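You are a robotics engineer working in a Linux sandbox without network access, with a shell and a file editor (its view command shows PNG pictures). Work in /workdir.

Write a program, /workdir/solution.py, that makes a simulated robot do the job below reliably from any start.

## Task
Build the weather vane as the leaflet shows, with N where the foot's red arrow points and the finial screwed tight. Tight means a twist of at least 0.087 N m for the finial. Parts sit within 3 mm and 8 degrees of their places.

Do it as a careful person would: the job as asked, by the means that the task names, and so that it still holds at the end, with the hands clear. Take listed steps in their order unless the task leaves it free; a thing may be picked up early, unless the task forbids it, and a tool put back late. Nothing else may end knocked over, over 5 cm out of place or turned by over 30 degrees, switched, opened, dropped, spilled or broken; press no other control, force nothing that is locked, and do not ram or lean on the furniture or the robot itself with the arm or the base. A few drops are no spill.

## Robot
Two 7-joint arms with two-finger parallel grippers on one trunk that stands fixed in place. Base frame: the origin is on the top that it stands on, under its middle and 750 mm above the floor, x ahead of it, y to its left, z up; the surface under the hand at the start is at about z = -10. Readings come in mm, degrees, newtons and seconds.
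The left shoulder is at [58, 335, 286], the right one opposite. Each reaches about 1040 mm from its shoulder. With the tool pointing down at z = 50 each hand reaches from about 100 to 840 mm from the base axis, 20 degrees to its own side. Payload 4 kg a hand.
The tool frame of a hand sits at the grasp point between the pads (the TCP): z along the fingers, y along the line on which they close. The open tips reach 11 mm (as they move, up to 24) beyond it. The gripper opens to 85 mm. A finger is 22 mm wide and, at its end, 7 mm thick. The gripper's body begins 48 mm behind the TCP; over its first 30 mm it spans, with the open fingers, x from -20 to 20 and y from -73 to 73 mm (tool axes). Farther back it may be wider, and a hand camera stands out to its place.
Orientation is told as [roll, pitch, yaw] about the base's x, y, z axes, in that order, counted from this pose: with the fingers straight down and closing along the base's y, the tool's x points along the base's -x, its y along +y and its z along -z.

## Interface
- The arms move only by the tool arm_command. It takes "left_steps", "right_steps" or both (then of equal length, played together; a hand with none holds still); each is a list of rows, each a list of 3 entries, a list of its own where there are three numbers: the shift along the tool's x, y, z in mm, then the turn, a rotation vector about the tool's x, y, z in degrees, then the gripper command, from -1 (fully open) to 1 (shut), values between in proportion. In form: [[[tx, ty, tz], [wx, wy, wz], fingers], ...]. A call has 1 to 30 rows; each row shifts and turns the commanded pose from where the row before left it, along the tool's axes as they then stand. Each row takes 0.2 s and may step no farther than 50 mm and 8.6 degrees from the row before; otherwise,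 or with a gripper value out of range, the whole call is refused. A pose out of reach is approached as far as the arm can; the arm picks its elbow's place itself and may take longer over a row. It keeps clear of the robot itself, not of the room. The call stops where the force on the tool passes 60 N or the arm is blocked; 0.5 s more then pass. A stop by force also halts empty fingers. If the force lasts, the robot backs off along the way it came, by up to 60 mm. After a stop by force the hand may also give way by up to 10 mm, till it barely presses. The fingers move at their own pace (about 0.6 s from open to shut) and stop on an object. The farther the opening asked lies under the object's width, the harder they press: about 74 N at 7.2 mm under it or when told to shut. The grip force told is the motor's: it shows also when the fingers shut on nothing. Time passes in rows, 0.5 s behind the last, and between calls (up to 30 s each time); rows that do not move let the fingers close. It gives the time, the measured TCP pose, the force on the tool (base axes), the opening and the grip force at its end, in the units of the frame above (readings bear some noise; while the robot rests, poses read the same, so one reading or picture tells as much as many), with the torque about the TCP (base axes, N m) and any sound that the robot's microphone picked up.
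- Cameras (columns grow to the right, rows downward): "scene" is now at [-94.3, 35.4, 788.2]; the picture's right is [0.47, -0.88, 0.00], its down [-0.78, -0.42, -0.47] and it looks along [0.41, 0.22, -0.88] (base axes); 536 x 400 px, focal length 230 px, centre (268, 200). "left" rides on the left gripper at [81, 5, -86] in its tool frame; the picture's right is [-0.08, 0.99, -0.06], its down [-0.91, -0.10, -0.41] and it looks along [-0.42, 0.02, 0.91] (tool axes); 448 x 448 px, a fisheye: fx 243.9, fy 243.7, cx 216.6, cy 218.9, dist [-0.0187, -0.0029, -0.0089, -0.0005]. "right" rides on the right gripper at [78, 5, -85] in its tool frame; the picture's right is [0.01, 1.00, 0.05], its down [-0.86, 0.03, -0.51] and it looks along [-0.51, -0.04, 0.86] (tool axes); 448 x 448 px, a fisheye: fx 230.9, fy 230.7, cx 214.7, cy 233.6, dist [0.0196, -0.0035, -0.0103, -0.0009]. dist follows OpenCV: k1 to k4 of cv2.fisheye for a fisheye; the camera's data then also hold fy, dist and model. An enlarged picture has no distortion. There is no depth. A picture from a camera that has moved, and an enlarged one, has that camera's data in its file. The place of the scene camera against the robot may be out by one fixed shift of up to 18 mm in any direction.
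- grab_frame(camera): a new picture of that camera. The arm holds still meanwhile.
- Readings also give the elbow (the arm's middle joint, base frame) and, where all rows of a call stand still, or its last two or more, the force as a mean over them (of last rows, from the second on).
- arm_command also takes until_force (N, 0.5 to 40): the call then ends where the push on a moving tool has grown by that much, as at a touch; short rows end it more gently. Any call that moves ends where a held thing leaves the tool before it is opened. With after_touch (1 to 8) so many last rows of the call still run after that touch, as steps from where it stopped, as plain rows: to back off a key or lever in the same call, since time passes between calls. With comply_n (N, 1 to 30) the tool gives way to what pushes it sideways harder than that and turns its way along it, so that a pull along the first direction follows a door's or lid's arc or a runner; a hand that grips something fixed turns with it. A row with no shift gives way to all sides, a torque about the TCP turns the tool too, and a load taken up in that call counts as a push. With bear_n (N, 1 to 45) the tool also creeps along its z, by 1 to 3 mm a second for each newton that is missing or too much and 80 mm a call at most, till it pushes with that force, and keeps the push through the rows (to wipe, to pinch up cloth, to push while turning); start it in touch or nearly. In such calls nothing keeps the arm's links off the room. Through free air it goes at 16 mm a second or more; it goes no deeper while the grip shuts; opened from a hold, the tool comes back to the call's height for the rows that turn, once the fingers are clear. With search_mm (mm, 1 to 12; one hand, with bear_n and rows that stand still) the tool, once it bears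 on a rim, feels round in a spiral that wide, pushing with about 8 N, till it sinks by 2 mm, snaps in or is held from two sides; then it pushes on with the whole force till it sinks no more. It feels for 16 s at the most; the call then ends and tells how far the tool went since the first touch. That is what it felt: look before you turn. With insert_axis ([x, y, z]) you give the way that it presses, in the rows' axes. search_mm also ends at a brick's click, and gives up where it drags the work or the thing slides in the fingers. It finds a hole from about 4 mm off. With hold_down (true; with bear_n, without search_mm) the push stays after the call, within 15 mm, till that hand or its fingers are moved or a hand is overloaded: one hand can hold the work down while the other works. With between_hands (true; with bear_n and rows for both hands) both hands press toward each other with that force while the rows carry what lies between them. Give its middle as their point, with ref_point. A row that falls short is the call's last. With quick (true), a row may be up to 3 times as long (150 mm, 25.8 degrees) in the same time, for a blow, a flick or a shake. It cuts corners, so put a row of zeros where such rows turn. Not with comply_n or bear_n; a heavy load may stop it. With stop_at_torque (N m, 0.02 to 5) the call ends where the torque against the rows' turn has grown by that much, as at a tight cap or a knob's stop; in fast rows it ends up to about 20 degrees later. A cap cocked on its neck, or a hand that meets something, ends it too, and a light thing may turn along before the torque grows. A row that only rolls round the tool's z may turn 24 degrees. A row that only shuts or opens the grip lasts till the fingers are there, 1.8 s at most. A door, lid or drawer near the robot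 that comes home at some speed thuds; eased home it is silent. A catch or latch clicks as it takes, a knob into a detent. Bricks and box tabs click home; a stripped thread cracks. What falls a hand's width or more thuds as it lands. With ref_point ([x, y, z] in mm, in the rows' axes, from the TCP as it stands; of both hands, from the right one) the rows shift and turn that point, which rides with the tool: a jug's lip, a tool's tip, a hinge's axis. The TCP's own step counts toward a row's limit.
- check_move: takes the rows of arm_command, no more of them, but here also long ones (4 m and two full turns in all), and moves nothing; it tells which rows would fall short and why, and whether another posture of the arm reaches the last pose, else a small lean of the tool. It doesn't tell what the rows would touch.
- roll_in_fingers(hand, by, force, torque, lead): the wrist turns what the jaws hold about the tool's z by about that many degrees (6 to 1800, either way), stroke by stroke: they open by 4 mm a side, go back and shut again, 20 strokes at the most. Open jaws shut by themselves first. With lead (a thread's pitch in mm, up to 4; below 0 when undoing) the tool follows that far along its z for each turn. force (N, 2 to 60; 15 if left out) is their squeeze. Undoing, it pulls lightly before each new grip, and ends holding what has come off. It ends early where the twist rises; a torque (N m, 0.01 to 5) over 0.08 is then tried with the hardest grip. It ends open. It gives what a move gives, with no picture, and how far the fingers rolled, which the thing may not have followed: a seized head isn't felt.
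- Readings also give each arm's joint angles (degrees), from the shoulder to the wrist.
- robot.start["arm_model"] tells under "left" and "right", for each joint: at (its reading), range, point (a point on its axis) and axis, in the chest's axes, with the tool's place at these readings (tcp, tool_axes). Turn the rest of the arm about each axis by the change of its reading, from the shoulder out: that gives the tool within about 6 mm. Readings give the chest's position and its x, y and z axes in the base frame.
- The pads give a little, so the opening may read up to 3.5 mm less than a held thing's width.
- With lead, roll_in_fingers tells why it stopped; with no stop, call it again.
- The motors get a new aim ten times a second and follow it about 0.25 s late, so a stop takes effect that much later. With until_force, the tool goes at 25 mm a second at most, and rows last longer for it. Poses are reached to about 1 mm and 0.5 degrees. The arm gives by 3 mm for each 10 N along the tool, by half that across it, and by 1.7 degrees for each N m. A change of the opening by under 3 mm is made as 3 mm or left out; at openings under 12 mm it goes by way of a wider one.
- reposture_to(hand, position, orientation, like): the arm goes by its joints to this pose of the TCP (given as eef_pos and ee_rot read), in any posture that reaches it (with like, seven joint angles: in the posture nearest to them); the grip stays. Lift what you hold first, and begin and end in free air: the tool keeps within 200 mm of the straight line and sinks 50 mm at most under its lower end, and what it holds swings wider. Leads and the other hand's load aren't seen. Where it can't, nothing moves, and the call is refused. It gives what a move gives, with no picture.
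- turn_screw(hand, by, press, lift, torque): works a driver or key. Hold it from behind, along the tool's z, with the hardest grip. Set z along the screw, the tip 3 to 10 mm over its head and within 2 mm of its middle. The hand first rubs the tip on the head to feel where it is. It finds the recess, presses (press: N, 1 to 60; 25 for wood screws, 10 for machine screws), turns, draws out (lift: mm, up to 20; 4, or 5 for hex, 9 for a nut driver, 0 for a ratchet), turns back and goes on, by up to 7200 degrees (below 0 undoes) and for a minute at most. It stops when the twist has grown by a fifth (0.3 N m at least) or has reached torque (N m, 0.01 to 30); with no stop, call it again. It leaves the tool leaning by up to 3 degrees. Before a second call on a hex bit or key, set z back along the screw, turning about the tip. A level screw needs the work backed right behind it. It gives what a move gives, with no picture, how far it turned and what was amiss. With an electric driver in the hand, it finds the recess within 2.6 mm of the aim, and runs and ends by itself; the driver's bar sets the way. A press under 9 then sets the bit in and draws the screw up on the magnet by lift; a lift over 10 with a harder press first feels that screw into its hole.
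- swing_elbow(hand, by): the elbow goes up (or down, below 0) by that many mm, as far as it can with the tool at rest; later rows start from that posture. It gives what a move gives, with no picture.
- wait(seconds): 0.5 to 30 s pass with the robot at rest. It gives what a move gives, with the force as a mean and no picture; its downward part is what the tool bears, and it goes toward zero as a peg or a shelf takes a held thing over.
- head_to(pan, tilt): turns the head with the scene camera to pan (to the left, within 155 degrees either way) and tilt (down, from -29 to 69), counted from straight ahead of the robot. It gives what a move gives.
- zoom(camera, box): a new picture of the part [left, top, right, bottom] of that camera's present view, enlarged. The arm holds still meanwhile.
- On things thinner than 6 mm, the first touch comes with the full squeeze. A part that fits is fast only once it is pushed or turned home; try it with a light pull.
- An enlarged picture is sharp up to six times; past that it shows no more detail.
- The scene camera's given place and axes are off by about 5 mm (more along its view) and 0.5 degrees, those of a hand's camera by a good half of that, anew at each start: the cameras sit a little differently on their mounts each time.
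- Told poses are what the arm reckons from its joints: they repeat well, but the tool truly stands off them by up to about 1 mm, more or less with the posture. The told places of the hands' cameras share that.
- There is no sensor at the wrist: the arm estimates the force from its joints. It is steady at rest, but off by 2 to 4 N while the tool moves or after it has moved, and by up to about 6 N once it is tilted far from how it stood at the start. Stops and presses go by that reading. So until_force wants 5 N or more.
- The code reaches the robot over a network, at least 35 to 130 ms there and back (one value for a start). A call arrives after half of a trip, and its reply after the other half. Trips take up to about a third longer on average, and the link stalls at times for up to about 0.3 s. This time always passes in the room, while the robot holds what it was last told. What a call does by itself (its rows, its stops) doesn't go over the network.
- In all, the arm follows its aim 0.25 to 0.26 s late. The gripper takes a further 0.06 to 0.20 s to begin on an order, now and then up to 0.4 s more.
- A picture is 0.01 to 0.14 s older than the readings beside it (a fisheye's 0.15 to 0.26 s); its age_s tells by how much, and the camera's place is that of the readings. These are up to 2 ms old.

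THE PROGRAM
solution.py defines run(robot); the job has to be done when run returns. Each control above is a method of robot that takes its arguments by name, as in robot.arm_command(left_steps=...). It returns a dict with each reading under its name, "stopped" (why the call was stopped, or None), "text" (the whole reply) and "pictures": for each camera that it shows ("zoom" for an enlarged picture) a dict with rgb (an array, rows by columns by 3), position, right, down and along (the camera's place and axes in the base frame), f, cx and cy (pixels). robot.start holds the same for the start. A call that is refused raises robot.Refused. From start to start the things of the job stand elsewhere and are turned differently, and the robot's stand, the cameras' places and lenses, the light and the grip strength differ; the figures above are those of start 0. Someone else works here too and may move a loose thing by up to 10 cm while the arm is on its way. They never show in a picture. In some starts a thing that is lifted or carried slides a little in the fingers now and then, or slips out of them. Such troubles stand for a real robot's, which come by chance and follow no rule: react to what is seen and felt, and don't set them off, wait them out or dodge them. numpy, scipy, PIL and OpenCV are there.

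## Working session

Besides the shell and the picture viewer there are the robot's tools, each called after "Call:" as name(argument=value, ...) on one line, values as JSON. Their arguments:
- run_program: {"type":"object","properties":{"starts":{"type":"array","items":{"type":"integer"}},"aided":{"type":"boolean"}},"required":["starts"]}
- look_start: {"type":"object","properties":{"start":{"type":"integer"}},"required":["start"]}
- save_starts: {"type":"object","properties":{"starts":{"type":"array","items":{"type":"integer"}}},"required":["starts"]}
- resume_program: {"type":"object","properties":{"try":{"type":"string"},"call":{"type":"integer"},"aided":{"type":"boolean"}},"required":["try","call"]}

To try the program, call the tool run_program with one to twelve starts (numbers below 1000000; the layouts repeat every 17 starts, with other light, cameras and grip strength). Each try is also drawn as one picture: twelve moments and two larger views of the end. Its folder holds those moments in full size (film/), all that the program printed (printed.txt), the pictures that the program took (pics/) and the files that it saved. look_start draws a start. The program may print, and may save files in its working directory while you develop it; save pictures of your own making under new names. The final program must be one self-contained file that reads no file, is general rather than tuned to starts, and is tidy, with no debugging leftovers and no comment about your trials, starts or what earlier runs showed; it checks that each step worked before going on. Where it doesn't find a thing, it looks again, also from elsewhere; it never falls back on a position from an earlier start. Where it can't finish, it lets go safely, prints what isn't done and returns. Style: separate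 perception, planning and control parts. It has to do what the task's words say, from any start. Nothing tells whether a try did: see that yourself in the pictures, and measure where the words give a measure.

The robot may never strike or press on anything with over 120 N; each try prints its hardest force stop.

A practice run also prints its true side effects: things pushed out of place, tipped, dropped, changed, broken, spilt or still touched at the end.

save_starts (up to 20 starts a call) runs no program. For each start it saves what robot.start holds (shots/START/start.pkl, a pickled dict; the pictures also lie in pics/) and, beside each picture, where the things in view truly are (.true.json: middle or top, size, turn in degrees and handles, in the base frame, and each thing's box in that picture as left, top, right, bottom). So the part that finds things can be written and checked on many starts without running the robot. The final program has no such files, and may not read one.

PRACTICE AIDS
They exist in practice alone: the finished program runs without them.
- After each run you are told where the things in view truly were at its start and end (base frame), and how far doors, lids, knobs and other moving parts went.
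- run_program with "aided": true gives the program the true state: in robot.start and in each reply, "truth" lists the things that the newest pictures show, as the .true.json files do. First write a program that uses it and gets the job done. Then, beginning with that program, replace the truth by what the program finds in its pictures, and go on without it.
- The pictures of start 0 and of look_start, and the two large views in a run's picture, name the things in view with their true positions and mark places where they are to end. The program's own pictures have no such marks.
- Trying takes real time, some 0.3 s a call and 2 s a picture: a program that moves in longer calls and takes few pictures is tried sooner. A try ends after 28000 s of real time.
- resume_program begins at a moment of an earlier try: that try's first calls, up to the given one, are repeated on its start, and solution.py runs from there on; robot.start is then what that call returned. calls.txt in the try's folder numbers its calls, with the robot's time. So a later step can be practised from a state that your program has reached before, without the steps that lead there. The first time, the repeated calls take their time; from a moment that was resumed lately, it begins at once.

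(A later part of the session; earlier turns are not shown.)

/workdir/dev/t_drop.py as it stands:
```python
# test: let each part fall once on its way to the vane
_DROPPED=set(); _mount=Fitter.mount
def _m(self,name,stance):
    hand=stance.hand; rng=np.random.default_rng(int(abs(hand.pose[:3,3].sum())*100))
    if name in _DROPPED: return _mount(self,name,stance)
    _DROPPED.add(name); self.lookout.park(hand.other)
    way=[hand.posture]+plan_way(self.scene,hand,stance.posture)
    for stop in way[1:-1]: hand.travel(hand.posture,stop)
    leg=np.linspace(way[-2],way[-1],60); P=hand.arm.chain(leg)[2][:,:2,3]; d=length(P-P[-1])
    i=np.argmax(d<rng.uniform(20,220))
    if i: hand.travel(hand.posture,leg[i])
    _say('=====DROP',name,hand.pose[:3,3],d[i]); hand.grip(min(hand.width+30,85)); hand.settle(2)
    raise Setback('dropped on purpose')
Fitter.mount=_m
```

```bash
cd /workdir && cat src/f2_fitter.py
```

```text
SQUEEZE, SOFT_SQUEEZE = 11.0, 6.5   # the jaws are asked to shut this far under a part's width; the rain cone is rubber
THREAD_PITCH = 1.5
TWIST = 0.12                        # N m, safely over the 0.087 that counts as tight
MOVES_PER_STEP = 24


class Fitter:
    """Takes the parts and puts them in their places."""

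    def __init__(self, lookout):
        self.lookout, self.hands, self.scene = lookout, lookout.hands, lookout.scene

    def do_step(self, name):
        """Makes one move after the other, planning anew each time, till the part is seen in its place."""
        trouble, misses = "the moves have run out", 0
        for hand in self.hands:
            hand.arm.shunned.clear()
        for _ in range(MOVES_PER_STEP):
            try:
                self.track_down(name)
                if name in self.scene.mounted:
                    return
                self.make_move(name)
            except Setback as setback:
                trouble = setback
            misses = 0 if name in self.scene.poses or any(hand.load for hand in self.hands) else misses + 1
            if misses > 4:
                break
        raise Setback(f"the {name} could not be mounted: {trouble}")

    def track_down(self, name):
        """Finds any part that has left a hand, and this one if its place isn't known."""
        scene, wanted = self.scene, {name}
        for hand in self.hands:
            if hand.load and hand.pinches:
                return
            if hand.load:
                wanted.add(hand.load)
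                scene.last_seen[hand.load], hand.load = hand.pose @ hand.hold, None
        if name not in scene.poses and name in scene.last_seen:
            if length((scene.last_seen[name] - scene.goal(name))[:2, 3]) < 40:
                self.accept(name, is_fast=name != "finial")
        self.lookout.search(wanted, looks=8)

    def make_move(self, name):
        move = plan_step(self.scene, self.hands, name)
        if move is None:
            if name in self.scene.poses:
                self.scene.remove(name)
            raise Setback("it is out of sight or out of reach")
        if move.put.hand.load:
            (self.mount if move.mounts else self.set_down)(move.name, move.put)
        elif move.name == "finial" and rise_left(self.scene, "finial", move.take.pose):
            self.screw_again(move.take)
        else:
            self.take(move.name, move.take)

    def accept(self, name, is_fast=True):
        if self.lookout.inspect(name) and is_fast:
            self.scene.mounted.append(name)

    def confirm(self, hand, name, pose):
        """Where exactly the part is that was thought to rest at this pose."""
        scene = self.scene
        picture = hand.camera.close_up(placed(pose, scene.shapes[name].corners), 15)
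        finding = find_again(picture, scene, name, pose)
        change = length(step_between(pose, finding.pose))
        if finding.support < (PLAIN if change > 3 else LIKELY):
            scene.remove(name)
            raise Setback(f"the {name} is not where it was")
        scene.poses[name] = finding.pose
        if change > 8:
            raise Setback(f"the {name} has moved")
        return finding.pose

    @contextmanager
    def around(self, name, stance):
        """Brings the open jaws round a part, by sight, and afterwards takes the hand back."""
        hand, grasp, pose = stance.hand, stance.grasp, stance.pose
        hand.grip(grasp.width + PLAY)
        self.lookout.go(hand, stance.posture)
        hand.glide(shift(stance.way) @ pose @ grasp.tool)
        try:
            for share in (0.35, 0):
                pose = self.confirm(hand, name, pose)
                if hand.feel(shift(share * stance.way) @ pose @ grasp.tool, 5, 10):
                    hand.arm.shunned.append(stance.posture)
                    raise Setback(f"the way to the {name} is blocked")
            yield hand
        finally:
            hand.withdraw(shift(stance.way) @ pose @ grasp.tool)

    def take(self, name, stance):
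        width = stance.grasp.width
        with self.around(name, stance) as hand:
            hand.grip(width - (SOFT_SQUEEZE if name == "rain cone" else SQUEEZE))
            hand.settle(2)
            if not hand.pinches or hand.gap > width + 2.5:
                hand.grip(width + PLAY)
                hand.arm.shunned.append(stance.posture)
                raise Setback(f"the jaws have missed the {name}")
            hand.load, hand.hold, hand.width, hand.slide = name, inverse(stance.grasp.tool), width, 0
            self.scene.remove(name)
        self.check_hold(hand)

    def check_hold(self, hand, also=()):
        """Measures how the load sits in the hand. Returns the picture, which shows these points too."""
        scene, name = self.scene, hand.load
        if not hand.pinches:
            raise Setback("the part has left the hand")
        picture = hand.camera.close_up([*placed(hand.pose @ hand.hold, scene.shapes[name].corners), *also], 14)
        squash = max(100 * (1 - (hand.gap + 1) / hand.width), 2) if name == "rain cone" else 0
        finding = measure_hold(picture, scene, name, hand.pose, hand.hold, squash)
        if finding.support > 0.55:
            hand.slide += (hand.pose @ hand.hold - finding.pose)[2, 3]
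            hand.hold = inverse(hand.pose) @ finding.pose
        return picture

    def set_down(self, name, stance):
        hand = stance.hand
        self.lookout.go(hand, stance.posture)
        hand.settle()
        self.check_hold(hand)
        target = stance.pose @ inverse(hand.hold)
        hand.feel(shift(0.3 * stance.way) @ target, 5, 10)
        hand.feel(raised(target, -1.5), 3, 7)
        hand.release()
        self.scene.poses[name] = stance.pose
        hand.withdraw(shift(stance.way) @ hand.aim)

    def put_aside(self, hand):
        """Puts down whatever the hand still holds."""
        move = hand.load and hand.pinches and plan_move(self.scene, self.hands, hand.load, aside=True)
        if move:
            self.set_down(move.name, move.put)

    def mount(self, name, stance):
        """Puts the held part on its carrier and looks whether it is home. If it won't go on, it is put aside."""
        scene, hand, carrier = self.scene, stance.hand, STEPS[name][0]
        goal, rise = stance.pose, mounting_rise(scene, name)
        self.lookout.go(hand, stance.posture)
        hand.glide(shift(stance.way) @ goal @ inverse(hand.hold))
        picture = self.check_hold(hand, goal[:3, 3] + np.outer((rise, rise - 40), Z))
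        seen = refit(picture, scene, carrier, scene.poses[carrier], (0.5, 0.5, 0, 0, 0, 0, 0),
                     covers=[(scene.shapes[name], hand.pose @ hand.hold)])
        if seen.support > LIKELY:
            goal = seen.pose @ inverse(scene.poses[carrier]) @ goal
        above = shift(stance.way) @ goal @ inverse(hand.hold)
        try:
            hand.glide(above)
            self.lower(hand, goal, rise)
            if name == "finial":
                self.start_thread(hand)
            is_fast = name != "finial" or self.screw_tight(hand)
            hand.release()
        finally:
            hand.withdraw(raised(hand.aim, (above - hand.aim)[2, 3]))
            self.put_aside(hand)
        self.accept(name, is_fast)

    def lower(self, hand, goal, rise):
        """Lowers the held part on its carrier till it is home, or so nearly that it slides the rest."""
        def offset():
            return (hand.pose @ hand.hold - goal)[:3, 3]

        doubt = hand.slide   # a slide is seen but roughly
        for _ in range(3):
            hand.feel(raised(hand.aim, -offset()[2] - 7), 4, 10)
            _say("left", offset(), "rise", rise)  #DBG
            if offset()[2] + doubt < 3 or not hand.pinches or hand.load == "finial":
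                return
            is_threaded, doubt = hand.press(15, search_mm=4), 0
            self.check_hold(hand)
            _say("left", offset())  #DBG
            if offset()[2] < (12 if is_threaded and hand.load not in LETTERS else 4.5):
                return
            if length(offset()[:2]) > 4.5:
                break
        raise Setback("it doesn't go home")

    @staticmethod
    def start_thread(hand):
        """Turns the held finial back and then on by nearly a turn, and tries it with a light pull."""
        for sense in (-1, 1):
            hand.wind(sense, 7)
        seat = hand.aim
        if not hand.feel(raised(seat, 8), 1, 8):
            raise Setback("the thread has not caught")
        hand.feel(seat, 1, 10)

    @staticmethod
    def screw_tight(hand):
        """Turns the finial till it stops. Returns whether it has then borne the full twist."""
        stops = (hand.screw(1800, THREAD_PITCH, TWIST) for _ in range(6))
        return "torque" in next(filter(None, stops), "")

    def screw_again(self, stance):
        """Backs a finial that is not tight in its place off by a turn, and screws it on anew."""
        with self.around("finial", stance) as hand:
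            hand.screw(-360, -THREAD_PITCH, TWIST)
            is_fast = self.screw_tight(hand)
            hand.grip(stance.grasp.width + PLAY)
        self.accept("finial", is_fast)

    def let_go(self):
        """Leaves both hands empty and clear."""
        for hand in self.hands:
            with suppress(Setback):
                self.put_aside(hand)
        for hand in self.hands:
            with suppress(Setback):
                self.lookout.park(hand)


def run(robot):
    link, scene = Link(robot), Scene()
    hands = [Hand(link, "left"), Hand(link, "right")]
    hands[0].other, hands[1].other = hands[::-1]
    lookout = Lookout(link, hands, scene)
    fitter = Fitter(lookout)
    try:
        lookout.get_bearings()
        lookout.search(STEPS, looks=10)
        for name in STEPS:
            if name not in ONLY: continue  #DBG
            fitter.do_step(name)
        print("The weather vane is built and its finial is tight.")
    except Setback as setback:
        print(f"Not mounted: {', '.join(name for name in STEPS if name not in scene.mounted)} ({setback}).")
    finally:
        fitter.let_go()
ONLY=STEPS  #DBG
```

```bash
cd /workdir && cat src/f1_lookout.py src/e1_control.py
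```

```text
# =============================================================================
# The job
# =============================================================================

# Views that tell the kit's size apart from the cameras' places: bearing, slant, range and angle aside.
FOOT_VIEWS = ((0, 15, 400, 0), (60, 55, 230, 0), (60, 40, 350, 28), (0, 65, 230, 0), (0, 35, 300, -28),
              (-60, 55, 230, 0), (-60, 40, 350, -28), (-90, 20, 330, 28), (90, 10, 520, 0))


class Lookout:
    """Moves the cameras about and keeps the scene up to date."""

    def __init__(self, link, hands, scene):
        self.link, self.hands, self.scene = link, hands, scene
        self.head = Camera(link, "scene")
        self.chance = np.random.default_rng(0)   # varies the views from one search to the next

    def lead(self, hand, posture):
        """Takes a hand along a clear way to a posture, which is shunned from then on if that fails."""
        hand.arm.shunned.append(posture)
        way = plan_way(self.scene, hand, posture)
        if way is None:
            raise Setback(f"the {hand.side} arm has no clear way")
        for stop in way:
            hand.travel(hand.posture, stop)
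        hand.arm.shunned.pop()

    def park(self, hand):
        if np.abs(hand.posture - hand.arm.rest).max() > 15:
            self.lead(hand, hand.arm.rest)

    def go(self, hand, posture):
        """Takes a hand to a posture, with the other arm out of the way."""
        self.park(hand.other)
        self.lead(hand, posture)

    def view(self, hands, target, bearings, slants, ranges, *but, aside=0):
        """Brings one of the hands' cameras to bear on the target. Returns that hand, or None."""
        options = [(cost + np.abs(hand.other.posture - hand.other.arm.rest).max() / 200, hand, posture) for hand in hands
                   for cost, posture in plan_views(self.scene, hand, target, bearings, slants, ranges, *but, aside=aside)]
        for _, hand, posture in sorted(options, key=lambda option: option[0])[:3]:
            with suppress(Setback):
                self.go(hand, posture)
                hand.settle()
                return hand
        return None

    def get_bearings(self):
        """Finds the leaflet and the foot, and measures the table, the kit's size and the cameras on the foot."""
        scene = self.scene
        for hand in sorted(self.hands, key=lambda h: h.pose[1, 3] * h.arm.shoulder[1]):
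            with suppress(Setback):
                self.lead(hand, np.append(hand.posture[0], REST[1:]))
        for pan, tilt in ((0, 52), (25, 50), (-25, 50), (10, 40), (-10, 62), (50, 50), (-50, 50)):
            self.link.call("head_to", pan=pan, tilt=tilt)
            overview = self.head.wide()
            scene.leaflet = locate_leaflet(overview, scene.table, overview.eye, doubt=45)
            sightings = (find_foot(self.head.close_up([spot, spot + 100 * Z], 130), scene, spot)
                         for spot in red_spots(overview, scene))
            sighting = next(filter(None, sightings), None)
            if sighting and scene.leaflet is not None:
                break
        else:
            raise Setback("the foot and the leaflet are not both in sight")
        seeming_pose, seeming_scale = sighting
        scene.poses["foot"] = seeming_pose
        for hand in self.hands:
            hand.arm.rest = plan_rest(scene, hand)
        self.measure_foot()
        eye = scene.poses["foot"][:3, 3] + (overview.eye - seeming_pose[:3, 3]) * scene.scale / seeming_scale
        scene.leaflet = locate_leaflet(overview, scene.table, eye, doubt=10) or scene.leaflet

    def measure_foot(self):
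        scene, views = self.scene, []
        for hand in self.hands:
            home = np.degrees(np.arctan2(*(hand.arm.shoulder - scene.poses["foot"][:3, 3])[1::-1]))
            for side, slant, span, aside in FOOT_VIEWS:
                target = scene.poses["foot"][:3, 3] + 90 * Z
                if not self.view([hand], target, home + side + np.arange(-30, 31, 15), slant + np.array([0, -10, 10]),
                                 (span, span + 50, span + 110), "foot", aside=aside):
                    continue
                close = hand.camera.close_up(placed(scene.poses["foot"], scene.shapes["foot"].corners), 15 if views else 45)
                sighting = find_foot(close, scene, scene.poses["foot"][:3, 3])
                if sighting:
                    scene.poses["foot"] = sighting[0]
                    views.append((hand.side, close))
        if not views:
            raise Setback("the hands' cameras don't see the foot")
        foot, scale, corrections, supports = calibrate(views, scene.poses["foot"], 3.0)
        for hand in self.hands:
            if sum(good > LIKELY for (side, _), good in zip(views, supports) if side == hand.side) < 3:
                raise Setback(f"the {hand.side} camera can't be measured on the foot")
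            hand.camera.correction = corrections[hand.side]
        scene.poses["foot"], scene.table = foot, foot[2, 3]
        scene.resize(scale)

    def search(self, names, looks):
        """Looks over the table till these parts are in the scene: where they were last, and where it has looked least."""
        scene = self.scene
        grid = table_grid(scene.poses["foot"][:3, 3], 810, 30)
        traces = [scene.middle(name, scene.last_seen[name]) for name in names if name in scene.last_seen]
        promise = scene.on_table(grid) * (0.02 + sum(np.exp(-length((grid - trace)[..., :2]) / 130) for trace in traces))
        for solid in scene.fixtures() + [solid for hand in self.hands for solid in hand.arm.column]:
            promise[distance(grid + 20 * Z, solid) < 10] = 0
        for look in range(looks):
            if all(name in scene.poses for name in names):
                return
            target = grid.reshape(-1, 3)[(promise * cv2.GaussianBlur(promise, (0, 0), 5, borderType=cv2.BORDER_CONSTANT)).argmax()]
            hand = self.view(self.hands, target + 20 * Z, np.arange(0, 360, 30) + self.chance.uniform(0, 30),
                             self.chance.permutation([15, 30, 45]) if look > 2 else (15, 30, 45), (430, 350, 280))
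            promise[length(grid - target) < 70] *= 0.3
            if hand:
                picture = hand.camera.wide()
                points = grid.reshape(-1, 3)
                seen = picture.shows(points) & (unit(picture.eye - points)[:, 2] > 0.6)
                seen[seen] = ~obstructed(picture.eye, points[seen], self.screens(hand), 15)
                promise[seen.reshape(promise.shape)] *= 0.1
                self.take_stock(hand, picture, set(names))

    def screens(self, hand):
        """All known things that may stand before the table, seen from this hand."""
        return self.scene.solids() + hand.other.arm.solids(hand.other.posture) + hand.arm.solids(hand.posture)[:-1]

    def candidates(self, spot, size):
        """The parts up to this size that may be at a spot: those missing, and those that can have been moved there."""
        scene = self.scene
        names = [name for name in STEPS if name not in scene.poses] + scene.loose_parts(spot, 130)
        return [name for name in names if scene.shapes[name].radius < size and all(name != hand.load for hand in self.hands)]

    def take_stock(self, hand, picture, wanted):
        """Enters what a wide picture newly shows, till the wanted parts are all found."""
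        scene, tried, doubtful = self.scene, [], []
        while len(tried) < 24:
            suspects = [findings[0] for findings, _ in doubtful]
            missing = wanted - set(scene.poses) - {each.name for each in suspects if each.support > SURE}
            solids = self.screens(hand) + [solid for each in suspects for solid in scene.solids_of(each.name, each.pose)]
            spots = unexplained_spots(picture, scene, solids)
            spots += [spot for name in missing if scene.is_lost(name) for spot in hiding_spots(picture, scene, name)]
            spots = [(spot, radius) for spot, radius in spots
                     if unit(picture.eye - spot)[2] > 0.55 and all(length(spot - old) > 15 for old in tried)]
            if not (spots and missing):
                break
            spot, radius = spots[0]
            tried.append(spot)
            close = hand.camera.close_up(spot, radius + 30)
            findings = identify(close, scene, spot, self.candidates(spot, 2 * radius + 25))
            if findings and is_beyond_doubt(close, scene, findings[0]):
                scene.enter(findings[0].name, findings[0].pose)
            elif findings:
                doubtful.append((findings, close))
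        checked = []
        for findings, close in sorted(doubtful, key=lambda each: -merit(each[0][0])):
            middle = scene.middle(findings[0].name, findings[0].pose)
            if wanted - set(scene.poses) and all(length(middle - old) > 20 for old in checked):
                checked.append(middle)
                self.look_closer(findings, close)

    def look_closer(self, findings, picture):
        """Looks at a doubtful thing from other sides, and enters it if two pictures agree on it."""
        scene = self.scene
        for _ in range(2):
            name, pose = findings[0][:2]
            middle, bearings, slants = scene.middle(name, pose), np.arange(0, 360, 20), (40, 30, 50)
            if name in LETTERS and abs(pose[2, 1]) < 0.5:
                bearings, slants = bearings[np.abs(turn(Z, bearings)[:, :3, 0] @ pose[:3, 1]) > 0.8], (45, 38, 55)
            bearings = other_bearings(bearings, picture.eye - middle)
            hand = self.view(self.hands, middle + 15 * Z, bearings, slants, (260, 210, 330, 400), *scene.loose_parts(middle, 0))
            if hand is None:
                return
            names = self.candidates(middle, 130)
            close = hand.camera.close_up(middle, 25 + max((scene.shapes[each].radius for each in names), default=0))
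            again = identify(close, scene, flattened(middle, close.eye, scene.table), names, 12)
            if not again:
                return
            best = again[0] if is_beyond_doubt(close, scene, again[0]) else cross_check([close, picture], scene, again + findings)
            if best and is_legible(close, best) and best.name not in scene.mounted:
                return scene.enter(best.name, scene.settled(best.name, best.pose))
            findings, picture = again, close

    def inspect(self, name):
        """Looks from the side for a part on its carrier. Enters where it is, and returns whether that is its place."""
        scene, rise, goal = self.scene, mounting_rise(self.scene, name), self.scene.goal(name)
        corners, middle = placed(goal, scene.shapes[name].corners), scene.middle(name, goal)
        bearings = np.arange(0, 360, 15)
        if name in LETTERS:
            bearings = bearings[np.abs(turn(Z, bearings)[:, :3, 0] @ goal[:3, 1]) > 0.5]
        scene.poses[name] = goal
        for _ in range(4):
            hand = self.view(self.hands, middle, bearings, (60, 50, 70), (240, 300, 380), name, "foot", *scene.mounted)
            if hand is None:
                break
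            findings = []
            for height in (3, rise):
                if not findings or findings[0].support < SURE:
                    picture = hand.camera.close_up([corners, corners + height * Z], 14)
                    findings.append(find_on_carrier(picture, scene, name, height))
            finding = max(findings, key=lambda each: each.support)
            is_there = is_home(name, finding.pose, goal)
            if finding.support > (LIKELY if is_there else PLAIN) and finding.match.share_shown > 0.5:
                scene.poses[name] = goal @ turn(Z, heading(inverse(goal) @ finding.pose)) if is_there else finding.pose
                return is_there
            bearings = other_bearings(bearings, picture.eye - middle)
        scene.remove(name)
        return False


# =============================================================================
# Control
# =============================================================================

FULL_OPENING = 85.0


class Setback(Exception):
    """A step has not worked."""


class Link:
    """The robot's controls, with the newest readings kept."""

    def __init__(self, robot):
        self.robot, self.readings = robot, dict(robot.start)

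    def call(self, control, **arguments):
        try:
            reply = getattr(self.robot, control)(**arguments)
        except self.robot.Refused as refusal:
            raise Setback(f"{control} was refused: {refusal}") from refusal
        self.readings.update(reply)
        return reply


class Camera:
    """The scene camera, or that of a hand."""

    def __init__(self, link, name, hand=None):
        self.link, self.name, self.hand = link, name, hand
        self.correction = np.eye(4)
        self.last = None
        self.wide()
        self.mount = inverse(hand.pose) @ self.last.told if hand else None

    def develop(self, data):
        covers = [(hand_shape(round(min(self.hand.gap, FULL_OPENING))), self.hand.pose)] if self.hand else []
        return Picture(data, self.correction, covers)

    def wide(self):
        self.last = self.develop(self.link.call("grab_frame", camera=self.name)["pictures"][self.name])
        return self.last

    def close_up(self, points, margin):
        """An enlarged picture of the points and so many mm round them."""
        pose = (self.hand.pose @ self.mount if self.hand else self.last.told) @ self.correction
        local = placed(inverse(pose), np.reshape(points, (-1, 3)))
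        pixels = self.last.project(local, self.last.pose)
        border = self.last.focal * margin / length(local)[:, None]
        size = self.last.size
        low, high = np.clip([(pixels - border).min(0), (pixels + border).max(0)], 0, size)
        half = size / 2 * np.clip(((high - low) / size).max(), 1 / 6, 0.5)
        middle = np.clip((low + high) / 2, half, size - half)
        frame = np.concatenate([middle - half, middle + half]).round(1).tolist()
        return self.develop(self.link.call("zoom", camera=self.name, box=frame)["pictures"]["zoom"])


class Hand:
    """One arm with its gripper and camera.

    `load` names the part that it holds. `hold` is that part's pose in the tool, `width` its width there
    and `slide` how far it has slid down since it was taken.
    """

    def __init__(self, link, side):
        self.link, self.side, self.other = link, side, None
        chest = shift(link.readings["chest position"])
        chest[:3, :3] = np.transpose(link.readings["chest axes"])
        self.arm = Arm(link.readings["arm_model"][side], chest)
        self.aim, self.opening = self.pose, FULL_OPENING
        self.load = self.hold = self.width = self.slide = None
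        self.camera = Camera(link, side, self)

    def reading(self, name):
        return np.array(self.link.readings[f"{self.side}_{name}"], float)

    @property
    def pose(self):
        pose = shift(self.reading("eef_pos"))
        pose[:3, :3] = Rotation.from_euler("xyz", self.reading("ee_rot"), degrees=True).as_matrix()
        return pose @ TOOL_DOWN

    @property
    def posture(self):
        return self.reading("joint angles")

    @property
    def gap(self):
        return float(self.reading("finger_gap"))

    @property
    def pinches(self):
        """Whether the jaws press on something between them."""
        return self.reading("finger_force") > 1.5 and self.gap > 2

    def spheres(self, scene):
        """Spheres in the tool frame that cover the hand and its load."""
        own = hand_spheres(round(self.width if self.load else min(self.gap, FULL_OPENING)))
        return own if self.load is None else np.concatenate([own, part_spheres(scene.shapes[self.load], self.hold)])

    def reposture(self, posture):
        """Has the robot take the arm to a posture. Returns its reply, or None if it refuses."""
        tool = self.arm.chain(posture[None])[2][0]
        angles = Rotation.from_matrix((tool @ TOOL_DOWN)[:3, :3]).as_euler("xyz", degrees=True)
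        with suppress(Setback):
            reply = self.link.call("reposture_to", hand=self.side, position=tool[:3, 3].tolist(),
                                   orientation=angles.tolist(), like=posture.tolist())
            self.aim = self.pose if reply["stopped"] else tool
            return reply
        return None

    def travel(self, start, end):
        """Goes by the joints from one posture to the next, in legs so short that the tool hardly swings out.

        Close by its own columns the robot moves by rows only. An arm that meets something goes back.
        """
        halfway, span = (start + end) / 2, np.abs(end - start).max()
        first, middle, last = self.arm.chain(np.array([start, halfway, end]))[2]
        swing = (middle - (first + last) / 2)[:3, 3]
        reply = self.reposture(end) if span < 100 and length(swing) < 100 and swing[2] > -25 else None
        if reply is None and span > 12:
            self.travel(start, halfway)
            self.travel(halfway, end)
        elif reply["stopped"] if reply else self.feel(last, 5, 15):
            if not self.load or self.pinches:
                self.reposture(start)
            raise Setback(f"the {self.side} arm has been stopped on its way")
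        elif np.abs(end - self.posture).max() > 35:
            _say("astray", start, end, self.posture, bool(reply))  #DBG
            raise Setback(f"the {self.side} arm has left its way")

    def play(self, steps, **options):
        """Plays these steps (shift and turn in the tool's axes) with the jaws at their opening."""
        fingers = float(np.clip(1 - 2 * self.opening / FULL_OPENING, -1, 1))
        rows = [[step[:3].tolist(), step[3:].tolist(), fingers] for step in steps]
        reply = self.link.call("arm_command", **{f"{self.side}_steps": rows}, **options)
        if reply["stopped"] or options.keys() & {"bear_n", "comply_n"}:
            self.aim = self.pose
        return reply["stopped"]

    def glide(self, target, stride=20, **options):
        """Goes straight to the target. Returns whether it has been stopped short."""
        poses = between(self.aim, target, stride, 6)
        for first in range(0, len(poses), 30):
            way = np.array([self.aim] + poses[first:first + 30])
            self.aim = way[-1]
            if self.play(step_between(np.eye(4), inverse(way[:-1]) @ way[1:]), **options):
                return True
        return False

    def feel(self, target, stride, force):
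        """Goes gently toward the target and eases off if it meets this force. Returns whether it has."""
        if self.glide(target, stride, until_force=force):
            return True
        is_held_back = length((self.pose - self.aim)[:3, 3]) > 4
        if is_held_back:
            self.glide(self.pose)
        return is_held_back

    def grip(self, opening):
        self.opening = opening
        self.play(np.zeros((1, 6)))

    def loosen(self):
        self.grip(self.width + PLAY - 4)

    def release(self):
        self.loosen()
        self.load = None

    def press(self, force, **options):
        """Pushes straight down with this force. Returns why that has ended early, or None."""
        return self.play(np.zeros((8, 6)), bear_n=force, insert_axis=(-self.pose[2, :3]).tolist(), **options)

    def withdraw(self, target):
        """Goes gently back to the target. A load that is stuck is left where it is."""
        if self.feel(target, 5, 20):
            if self.load and self.pinches:
                self.loosen()
            self.feel(target, 5, 20)

    def wind(self, sense, force):
        """Rolls the tool about its z (sense 1 or -1) as far as the wrist goes, pushing with this force."""
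        _, axes, tool = (a[0] for a in self.arm.chain(self.posture[None]))
        room = self.arm.limits[1, 6] - 12 - sense * (axes[6] @ tool[:3, 2]) * self.posture[6]
        self.play(np.tile([0, 0, 0, 0, 0, sense * room / 24], (24, 1)), bear_n=force)

    def screw(self, degrees, pitch, torque):
        """Turns what is between the jaws along its thread. Returns why that has ended early, or None."""
        reply = self.link.call("roll_in_fingers", hand=self.side, by=degrees, force=25, torque=torque, lead=pitch)
        self.aim, self.opening = self.pose, self.gap
        return reply["stopped"]

    def settle(self, seconds=0.5):
        """Lets the arm come to rest, so that a picture and the readings agree."""
        self.link.call("wait", seconds=seconds)
```

```bash
cd /workdir && python3 dev/build.py dev/t_drop.py && cat src/a_geometry.py src/b1_shapes.py src/b2_scene.py
```

```text
2106 lines
"""Builds the weather vane of the leaflet with two arms and their hand cameras.

Lengths are in mm, angles in degrees, poses are 4 x 4 matrices in the base frame.
The file has these parts: geometry, shapes, the scene, perception, planning, control and the job.
"""
import itertools
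from collections import namedtuple
from contextlib import contextmanager, suppress
from copy import copy
from functools import lru_cache, partial

import cv2
import numpy as np
from scipy.spatial import ConvexHull
from scipy.spatial.transform import Rotation

# =============================================================================
# Geometry
# =============================================================================

X, Y, Z = np.eye(3)
TOOL_DOWN = np.diag([-1.0, 1.0, -1.0, 1.0])
inverse = np.linalg.inv


def length(vectors):
    return np.sqrt(np.einsum("...i,...i", vectors, vectors))


def unit(vectors):
    return vectors / np.maximum(length(vectors), 1e-9)[..., None]


def turn(axis, degrees):
    """The pose (or poses) turned about a unit axis through the origin."""
    angle = np.radians(degrees)[..., None, None]
    cross = np.zeros((4, 4))
    cross[:3, :3] = [[0, -axis[2], axis[1]], [axis[2], 0, -axis[0]], [-axis[1], axis[0], 0]]
    return np.eye(4) + np.sin(angle) * cross + (1 - np.cos(angle)) * (cross @ cross)


def shift(offset):
    """The pose (or poses) shifted by an offset."""
    offset = np.asarray(offset, float)
    pose = np.tile(np.eye(4), offset.shape[:-1] + (1, 1))
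    pose[..., :3, 3] = offset
    return pose


def placed(pose, points):
    """Points given in a pose's axes, told in the axes that the pose is given in."""
    return points @ np.swapaxes(pose[..., :3, :3], -1, -2) + pose[..., None, :3, 3]


def nudged(pose, step):
    """The pose shifted by step[:3] and turned about its own origin by the vector step[3:]."""
    result = pose.copy()
    result[:3, :3] = Rotation.from_rotvec(step[3:6], degrees=True).as_matrix() @ pose[:3, :3]
    result[:3, 3] += step[:3]
    return result


def step_between(start, end):
    """The step that nudges one pose (or each of many) onto another."""
    rotation = end[..., :3, :3] @ np.swapaxes(start[..., :3, :3], -1, -2)
    return np.concatenate([end[..., :3, 3] - start[..., :3, 3],
                           Rotation.from_matrix(rotation).as_rotvec(degrees=True)], -1)


def between(start, end, stride, swing):
    """Poses along the straight way to `end`, at most `stride` and `swing` apart."""
    step = step_between(start, end)
    count = int(max(1, np.ceil(length(step[:3]) / stride), np.ceil(length(step[3:]) / swing)))
    return [nudged(start, step * (i + 1) / count) for i in range(count)]


def raised(pose, height):
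    return shift(height * Z) @ pose


def heading(pose):
    return np.degrees(np.arctan2(pose[1, 0], pose[0, 0]))


def lean(pose):
    """The angle between a pose's z and the vertical."""
    return np.degrees(np.arccos(np.clip(pose[..., 2, 2], -1, 1)))


Solid = namedtuple("Solid", "pose half radius")   # a box, grown by a radius in its x and y


def rod(start, end, radius, overhang=0.0):
    start, end = np.asarray(start, float), np.asarray(end, float)
    pose = shift((start + end) / 2)
    pose[:3, :3] = Rotation.align_vectors(unit(end - start), Z)[0].as_matrix()
    return Solid(pose, (length(end - start) / 2 + overhang) * Z, radius)


def box(pose, low, high, radius=0.0):
    low, high = np.asarray(low, float), np.asarray(high, float)
    return Solid(pose @ shift((low + high) / 2), (high - low) / 2 - radius * (X + Y), radius)


def distance(points, solid):
    """The points' distances from a solid, or from each of a stack of solids."""
    over = np.maximum(np.abs((points - solid.pose[..., :3, 3]) @ solid.pose[..., :3, :3].squeeze()) - solid.half, 0)
    return np.sqrt(np.maximum(length(over[..., :2]) - solid.radius, 0) ** 2 + over[..., 2] ** 2)


def clearance(centres, radii, solids):
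    """How far each set of spheres keeps from the solids, up to 40 mm; centres is (sets, spheres, 3)."""
    result = np.full(len(centres), 40.0)
    if not (solids and len(centres)):
        return result
    middle = (centres.min(1) + centres.max(1)) / 2
    stack = Solid(*(np.array(each)[:, None] for each in zip(*solids)))
    bounds = distance(middle, stack) - (length(centres - middle[:, None]) + radii).max(1)
    for index in np.flatnonzero(bounds.min(1) < 40):
        near = bounds[index] < result
        result[near] = np.minimum(result[near], (distance(centres[near], solids[index]) - radii).min(1))
    return result


def obstructed(eyes, points, solids, margin):
    """Which lines from the eye (or eyes) to the points pass within the margin of a solid."""
    eyes, points = np.broadcast_arrays(eyes, points)
    result = np.zeros(len(points), bool)
    for solid in solids:
        off_line = length(np.cross(solid.pose[:3, 3] - points, unit(eyes - points)))
        near = np.flatnonzero(~result & (off_line < length(solid.half) + solid.radius + margin))
        nearest, stride = (eyes[near] + points[near]) / 2, (eyes[near] - points[near]) / 4
        for _ in range(8):
            gap = distance(nearest, solid)
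            result[near] |= gap < margin
            falls = distance(nearest + stride / 50, solid) < gap
            nearest, stride = nearest + np.where(falls[:, None], stride, -stride), stride / 2
    return result


# =============================================================================
# Shapes
# =============================================================================

class Shape:
    """A body made of convex pieces, with closed lines (rims of holes, paint) marked on it.

    An edge shows where its faces meet at over `crease` degrees; below the height `shade` it is lost in shadow.
    """

    def __init__(self, pieces, marks=(), shade=-1.0, crease=60.0):
        self.pieces, self.marks = [np.asarray(piece, float) for piece in pieces], list(marks)
        self.shade, self.crease = shade, crease
        self.corners = np.concatenate(self.pieces)
        self.middle = (self.corners.min(0) + self.corners.max(0)) / 2
        self.radius = length(self.corners - self.middle).max()
        planes, ends, sides, owners = [], [], [], []
        for index, piece in enumerate(self.pieces):
            hull = ConvexHull(piece)
            planes.append(np.unique(hull.equations.round(5), axis=0))
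            for face, corner in np.ndindex(len(hull.simplices), 3):
                other = hull.neighbors[face, corner]
                normals = hull.equations[[face, other], :3]
                if face < other and normals[0] @ normals[1] < 0.9999:
                    ends.append(piece[np.delete(hull.simplices[face], corner)])
                    sides.append(normals)
                    owners.append(index)
        for line, normal in self.marks:
            ends += list(zip(line, np.roll(line, 1, 0)))
            sides += [(normal, normal)] * len(line)
            owners += [-1] * len(line)
        self.planes, self.first_planes = np.concatenate(planes), np.cumsum([0] + [len(p) for p in planes[:-1]])
        self.ends, self.sides, self.owners = np.array(ends), np.array(sides), np.array(owners)
        self.sharp = ((self.sides[:, 0] * self.sides[:, 1]).sum(1) < np.cos(np.radians(crease))) | (self.owners < 0)

    def scaled(self, scale):
        return Shape([piece * scale for piece in self.pieces], [(line * scale, normal) for line, normal in self.marks],
                     self.shade, self.crease)

    def outside(self, points):
        """How far each point lies outside each piece, at the least."""
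        return np.maximum.reduceat(points @ self.planes[:, :3].T + self.planes[:, 3], self.first_planes, -1)

    def hides(self, points, eye):
        """Which of the points lie behind or within the body, seen from the eye."""
        at_point = points @ self.planes[:, :3].T + self.planes[:, 3] + 0.02
        at_eye = self.planes[:, :3] @ eye + self.planes[:, 3] + 0.02
        crossing = at_point / (at_point - at_eye + 1e-12)
        enter = np.where(at_point > 0, np.where(at_eye > 0, 2, crossing), 0)
        leave = np.where((at_point <= 0) & (at_eye > 0), crossing, 1)
        return (np.maximum.reduceat(enter, self.first_planes, 1)
                < np.minimum.reduceat(leave, self.first_planes, 1)).any(1)

    def edges(self, eye, spacing):
        """Points along the edges that show from the eye, their directions, and which are outline."""
        facing = (self.sides * (eye - self.ends[:, :1])).sum(2) > 0
        outline = facing[:, 0] != facing[:, 1]
        shown = np.flatnonzero(outline | (self.sharp & facing.all(1)))
        spans = self.ends[shown, 1] - self.ends[shown, 0]
        run = np.append(0, np.cumsum(length(np.cross(spans, unit(eye - self.middle)))))
        where = np.interp(np.arange(spacing / 2, run[-1], spacing), run, range(len(run)))
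        edge, share = where.astype(int), where[:, None] % 1
        points, owners = self.ends[shown[edge], 0] + share * spans[edge], self.owners[shown[edge]]
        is_seam = ((self.outside(points) < 0.01).sum(1) > 1) & (owners >= 0)
        keep = ~is_seam & (points[:, 2] > self.shade) & ~self.hides(points, eye)
        return points[keep], unit(spans[edge])[keep], outline[shown[edge]][keep]


def block(xs, ys, zs):
    return np.array(list(itertools.product(xs, ys, zs)), float)


def slab(outline, thickness):
    """A convex outline in x and z, made thick along y."""
    return np.array([(x, y, z) for x, z in outline for y in (-thickness / 2, thickness / 2)], float)


def circle(radius, z, count=32):
    angles = (np.arange(count) + 0.5) * 2 * np.pi / count
    return np.column_stack([radius * np.cos(angles), radius * np.sin(angles), np.full(count, z)])


def lathe(*profile):
    return np.concatenate([circle(radius, z) for radius, z in profile])


def bore(radius, height, count=32):
    return [(circle(radius, height, count), Z), (circle(radius, 0, count), -Z)]


def tube(radius, height, bevel=0.7):
    return lathe((radius - bevel, 0), (radius, bevel), (radius, height - bevel), (radius - bevel, height))


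def letter(*strokes):
    return Shape([block((-14, 14), (-9.9, 9.9), (0, 12.3)), block((-15.9, 15.9), (-9.9, 9.9), (12.3, 16))]
                 + [slab(stroke, 8) for stroke in strokes], crease=35)


def bar(left, right, low, high):
    return list(itertools.product((left, right), (low, high)))


def fourfold(*pieces):
    return [placed(turn(Z, angle), piece) for angle in (0, 90, 180, 270) for piece in pieces]


PLATE, SQUARE_TOP, THREAD_FOOT, SPINDLE_TOP = 8.0, 73.0, 184.0, 194.3
TENON_RADIUS, TENON_FOOT, TENON_TOP = 85.0, 10.0, 21.0
FOOT_PLATE = np.concatenate([block((-60, 60), (-60, 60), (1.3, PLATE - 1.3)), block((-58.7, 58.7), (-58.7, 58.7), (0, PLATE))])
ARROW = np.array([(-24, 30, PLATE), (24, 30, PLATE), (0, 58, PLATE)])

# The kit at its nominal size; the size of the kit at hand is measured on its foot.
# The foot's y points north. A letter reads along its x.
SHAPES = {
    "plate": Shape([FOOT_PLATE]),
    "foot": Shape([FOOT_PLATE, block((-5, 5), (-5, 5), (PLATE, SQUARE_TOP)), lathe((4, SQUARE_TOP), (4, THREAD_FOOT)),
                   lathe((3.7, THREAD_FOOT), (3.7, SPINDLE_TOP - 1.3), (2.9, SPINDLE_TOP))], [(ARROW, Z)], 5),
    "rain cone": Shape([lathe((26, 0), (26, 9), (13, 20))], bore(7.6, 20) + [(circle(13, 20), Z)]),
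    "short sleeve": Shape([tube(13, 22)], bore(7.7, 22)),
    "compass cross": Shape([block((-13, 13), (-13, 13), (0, 26))] + fourfold(
        block((13, 71.2), (-5.8, 5.8), (0.2, TENON_FOOT)), block((71.2, 98.9), (-9.8, 9.8), (0.2, TENON_FOOT)),
        np.concatenate([block((78, 92), (-4, 4), (TENON_FOOT, TENON_TOP - 1)),
                        block((79, 91), (-3, 3), (TENON_TOP,))])), bore(7.6, 26, 4)),
    "N": letter(bar(-16, -9, 16, 56), bar(9, 16, 16, 56), [(-9, 44), (-9, 56), (9, 28), (9, 16)]),
    "E": letter(bar(-15, -8, 16, 56), bar(-8, 15, 16, 23), bar(-8, 10, 32.5, 39.5), bar(-8, 15, 49, 56)),
    "S": letter(*[[(s * x, 36 + s * z) for x, z in stroke] for s in (1, -1) for stroke in (
        [(-8, -3.5), (-9, -3.5), (-15, 3.5), (-15, 13), (-9, 20), (-8, 20)], bar(-8, 15, 13, 20))],
        bar(-8, 8, 32.5, 39.5)),
    "W": letter(*[[(s * x, z) for x, z in stroke] for s in (1, -1) for stroke in (
        [(5, 16), (12, 16), (20, 56), (13.5, 56)], [(0, 33), (5, 16), (7.76, 29), (3.3, 46), (0, 46)])]),
    "copper ball": Shape([lathe(*[(np.sqrt(18 ** 2 - z ** 2), z + 15) for z in np.linspace(-15, 15, 9)])],
                         6 * bore(4.55, 30) + bore(9.95, 30)),   # little but its bore tells how it lies
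    "long sleeve": Shape([tube(9, 40)], bore(4.55, 40)),
    "bearing ring": Shape([tube(14, 10)], bore(4.55, 10)),
    "fish vane": Shape([tube(11, 26), block((-30, 70), (-4, 4), (9.5, 16.5)),
                        slab([(70, 0), (70, 26), (110, 13)], 10),
                        slab([(-94, 14), (-72, 3), (-51, 0), (-33, 3), (-26, 14), (-34, 29), (-75, 30), (-94, 20)], 3),
                        slab([(-75, 30), (-66, 46), (-34, 29)], 3),
                        slab([(-94, 20), (-112, 36), (-106, 16), (-94, 14)], 3),
                        slab([(-94, 14), (-112, 0), (-106, 16), (-94, 20)], 3)], bore(4.55, 26)),
    "finial": Shape([lathe((13.2, 0), (14, 0.8), (14, 13.6), (7, 18)),
                     lathe((7, 18), (9.8, 25), (8.8, 27.7), (2, 42))], [(circle(4.4, 0), -Z)]),
}
LETTERS = ("N", "E", "S", "W")
TUBES = ("short sleeve", "copper ball", "long sleeve", "bearing ring")
ROUND = TUBES + ("rain cone", "finial")
GREY = ("rain cone", "short sleeve", "compass cross", "long sleeve")

# The leaflet's steps in their order: the part, what carries it, and its place on that.
STEPS = {
    "rain cone": ("foot", shift(8 * Z)),
    "short sleeve": ("foot", shift(28 * Z)),
    "compass cross": ("foot", shift(50 * Z)),
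    "S": ("compass cross", shift((0, -TENON_RADIUS, TENON_FOOT)) @ turn(Z, 90)),
    "N": ("compass cross", shift((0, TENON_RADIUS, TENON_FOOT)) @ turn(Z, 90)),
    "W": ("compass cross", shift((-TENON_RADIUS, 0, TENON_FOOT))),
    "E": ("compass cross", shift((TENON_RADIUS, 0, TENON_FOOT))),
    "copper ball": ("foot", shift(76 * Z)),
    "long sleeve": ("foot", shift(106 * Z)),
    "bearing ring": ("foot", shift(146 * Z)),
    "fish vane": ("foot", shift(156 * Z)),
    "finial": ("foot", shift(THREAD_FOOT * Z)),
}


def symmetries(name):
    """The turns that leave a part as it was."""
    stride = 15 if name in ROUND else {"plate": 90, "compass cross": 90, "W": 180}.get(name, 360)
    return turn(Z, np.arange(0, 360, stride))


def resting_turns(name):
    """The ways in which a part can rest on the table, the usual one first."""
    if name in LETTERS:
        edge = {"N": 90, "W": 84}.get(name, 91)
        return [np.eye(4), turn(X, 98.5), turn(X, -98.5), turn(Y, edge), turn(Y, -edge), turn(X, 180)]
    if name == "copper ball":
        return list(turn(Y, [0, 90, 72, 55, 38]))
    if name in TUBES:
        return [np.eye(4), turn(Y, 90)]
    if name == "finial":
        return [turn(Y, 109), np.eye(4)]
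    return [np.eye(4)] + {"fish vane": [turn(X, 90), turn(X, -90)], "rain cone": [turn(Y, 180), turn(Y, 90)],
                          "compass cross": [turn(Y, 180)]}.get(name, [])


def tip_reach(gap):
    """How far the fingertips stand beyond the TCP at this opening."""
    return np.sqrt(57.15 ** 2 - (gap / 2 - 4.9) ** 2) - 32.3


@lru_cache(maxsize=None)
def hand_shape(gap):
    """The hand, a little larger than life: what it may hide from a camera."""
    tip, side = tip_reach(gap), gap / 2
    knuckle = [(x, y + dy, z + dz) for x in (-20, 20) for y, z in ((12.7, -77), (side + 7.8, tip - 45))
               for dy, dz, _ in circle(7, 0, 8)]
    half = [np.concatenate([block((-11.7, 11.7), (side - 0.7, side + 8.3), (tip, tip - 39)),
                            block((-9, 9), (side + 15,), (tip - 12, tip - 45))]), np.array(knuckle),
            np.concatenate([block((-15, 15), (side + 8, side + 34), (tip - 41, tip - 52)),
                            block((-15, 15), (20, 58 + side * 0.4), (-75, -100))])]
    return Shape(half + [piece * [1, -1, 1] for piece in half] + [
        block((-19, 19), (-40, 40), (-51, -105)), block((-38, 38), (-38, 38), (-66, -150))])


# =============================================================================
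# The scene
# =============================================================================

MAST = [rod((0, 0, -20), (0, 0, 71), 50), rod((0, 0, 71), (0, 0, 88), 33), box(np.eye(4), (-107, -27, 87), (71, 27, 108), 4),
        rod((-80, 0, 95), (-80, 0, 126), 35), rod((0, 0, 107), (-163, 0, 735), 20), rod((-150, 0, 740), (-150, 0, 950), 105)]
# The foot is screwed to the table. In its axes: the table top, the wall with its windows, and the next tables.
TABLE = box(np.eye(4), (-700, -360, -100), (700, 475, 100))
ROOM = [box(np.eye(4), (-2000, 480, -100), (2000, 900, 2000)), box(np.eye(4), (-2000, 405, 420), (2000, 900, 2000)),
        box(np.eye(4), (-2000, -1000, -100), (-850, 900, 300)), box(np.eye(4), (850, -1000, -100), (2000, 900, 300))]
PAGE_LEAN, PAGE_HALF_WIDTH, PAGE_HEIGHT = 30.0, 199.0, 287.0

Leaflet = namedtuple("Leaflet", "pose size doubt")   # the pose is that of the middle of the page's lower edge


class Scene:
    """What is known of the table and of the things on it."""

    def __init__(self):
        self.table = -5.0
        self.scale, self.shapes = 1.0, SHAPES
        self.poses = {}
        self.last_seen = {}   # the poses of parts that have since been taken or lost
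        self.mounted = []
        self.leaflet = None

    def resize(self, scale):
        self.scale, self.shapes = scale, {name: shape.scaled(scale) for name, shape in SHAPES.items()}

    def remove(self, name):
        self.last_seen[name] = self.poses.pop(name)

    def is_lost(self, name):
        return name in self.last_seen and name not in self.poses

    def enter(self, name, pose):
        """Notes where a loose part is. No other part can be there, and the leaflet must be behind it."""
        for other in self.loose_parts(self.middle(name, pose), self.shapes[name].radius):
            if min(distance(self.middle(other), solid) for solid in self.solids_of(name, pose)) < 5:
                self.remove(other)
        self.poses[name] = pose
        page = self.leaflet.pose @ turn(X, -PAGE_LEAN)
        across, depth, _ = placed(inverse(page) @ pose, self.shapes[name].corners).T
        overlap = depth.max() + self.leaflet.doubt
        if 0 < overlap < 25 and np.abs(across).max() < PAGE_HALF_WIDTH * self.leaflet.size:
            self.leaflet = self.leaflet._replace(pose=self.leaflet.pose @ shift(overlap / page[2, 2] * Y))

    def height(self, name, pose):
        """How far a part at this pose is above the table."""
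        return placed(pose, self.shapes[name].corners)[:, 2].min() - self.table

    def settled(self, name, pose):
        """A measured pose, made level if it is nearly so and set on the table if it is nearly there."""
        tilt = np.degrees(np.cross(pose[:3, 2], Z))
        if length(tilt) < 3.5:
            pose = nudged(pose, np.r_[0, 0, 0, tilt * np.sign(pose[2, 2])])
        height = self.height(name, pose)
        return raised(pose, -height) if height < PLATE / 2 else pose

    def middle(self, name, pose=None):
        return placed(self.poses[name] if pose is None else pose, self.shapes[name].middle[None])[0]

    def resting(self, name, rotation, spot):
        """The pose of a part that rests, turned like this, with its middle over the spot."""
        offset = spot[:2] - self.middle(name, rotation)[:2]
        return shift((*offset, -self.height(name, rotation))) @ rotation

    def goal(self, name):
        carrier, place = STEPS[name]
        return self.poses[carrier] @ shift((self.scale - 1) * place[:3, 3]) @ place

    def loose_parts(self, point, reach):
        """The parts not yet mounted that come within reach of a point, seen from above; the nearest first."""
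        gaps = {name: length((self.middle(name) - point)[:2]) - self.shapes[name].radius
                for name in self.poses if name in STEPS and name not in self.mounted}
        return sorted((name for name in gaps if gaps[name] < reach), key=gaps.get)

    def covers(self, *but):
        return [(self.shapes[name], pose) for name, pose in self.poses.items() if name not in but]

    def on_table(self, points, margin=0):
        local = placed(inverse(self.poses["foot"] @ TABLE.pose), points)
        return (np.abs(local) < TABLE.half - margin)[..., :2].all(-1)

    def solids_of(self, name, pose):
        pieces = self.shapes[name].pieces
        if name in LETTERS:
            pieces = [np.concatenate(pieces[:2]), np.concatenate(pieces[2:])]
        solids = []
        for piece in pieces:
            low, high = piece.min(0), piece.max(0)
            is_round = length(piece[:, :2]).max() < 1.02 * high[:2].min()
            solids.append(box(pose, low, high, high[:2].min() * is_round))
        return solids

    def fixtures(self):
        """The mast, the room and the leaflet, as far as they are known."""
        solids = list(MAST)
        if "foot" in self.poses:
            solids += [solid._replace(pose=self.poses["foot"] @ solid.pose) for solid in ROOM]
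        if self.leaflet is not None:
            (stand, size, doubt), side = self.leaflet, PAGE_HALF_WIDTH
            solids += [box(stand @ pose, np.multiply(low, size) - doubt, np.multiply(high, size) + doubt)
                       for pose, low, high in ((turn(X, -PAGE_LEAN), (-side, 0, 0), (side, 5, PAGE_HEIGHT)),
                                               (np.eye(4), (-side, 60, 0), (side, 182, 104)),
                                               (np.eye(4), (-side, 115, 0), (side, 170, 200)))]
        return solids

    def vane(self, *but):
        """The solids of the foot and of what is mounted on it."""
        return [solid for name in ["foot"] + self.mounted if name not in but
                for solid in self.solids_of(name, self.poses[name])]

    def solids(self, *but):
        return self.fixtures() + [solid for name, pose in self.poses.items() if name not in but
                                  for solid in self.solids_of(name, pose)]
```

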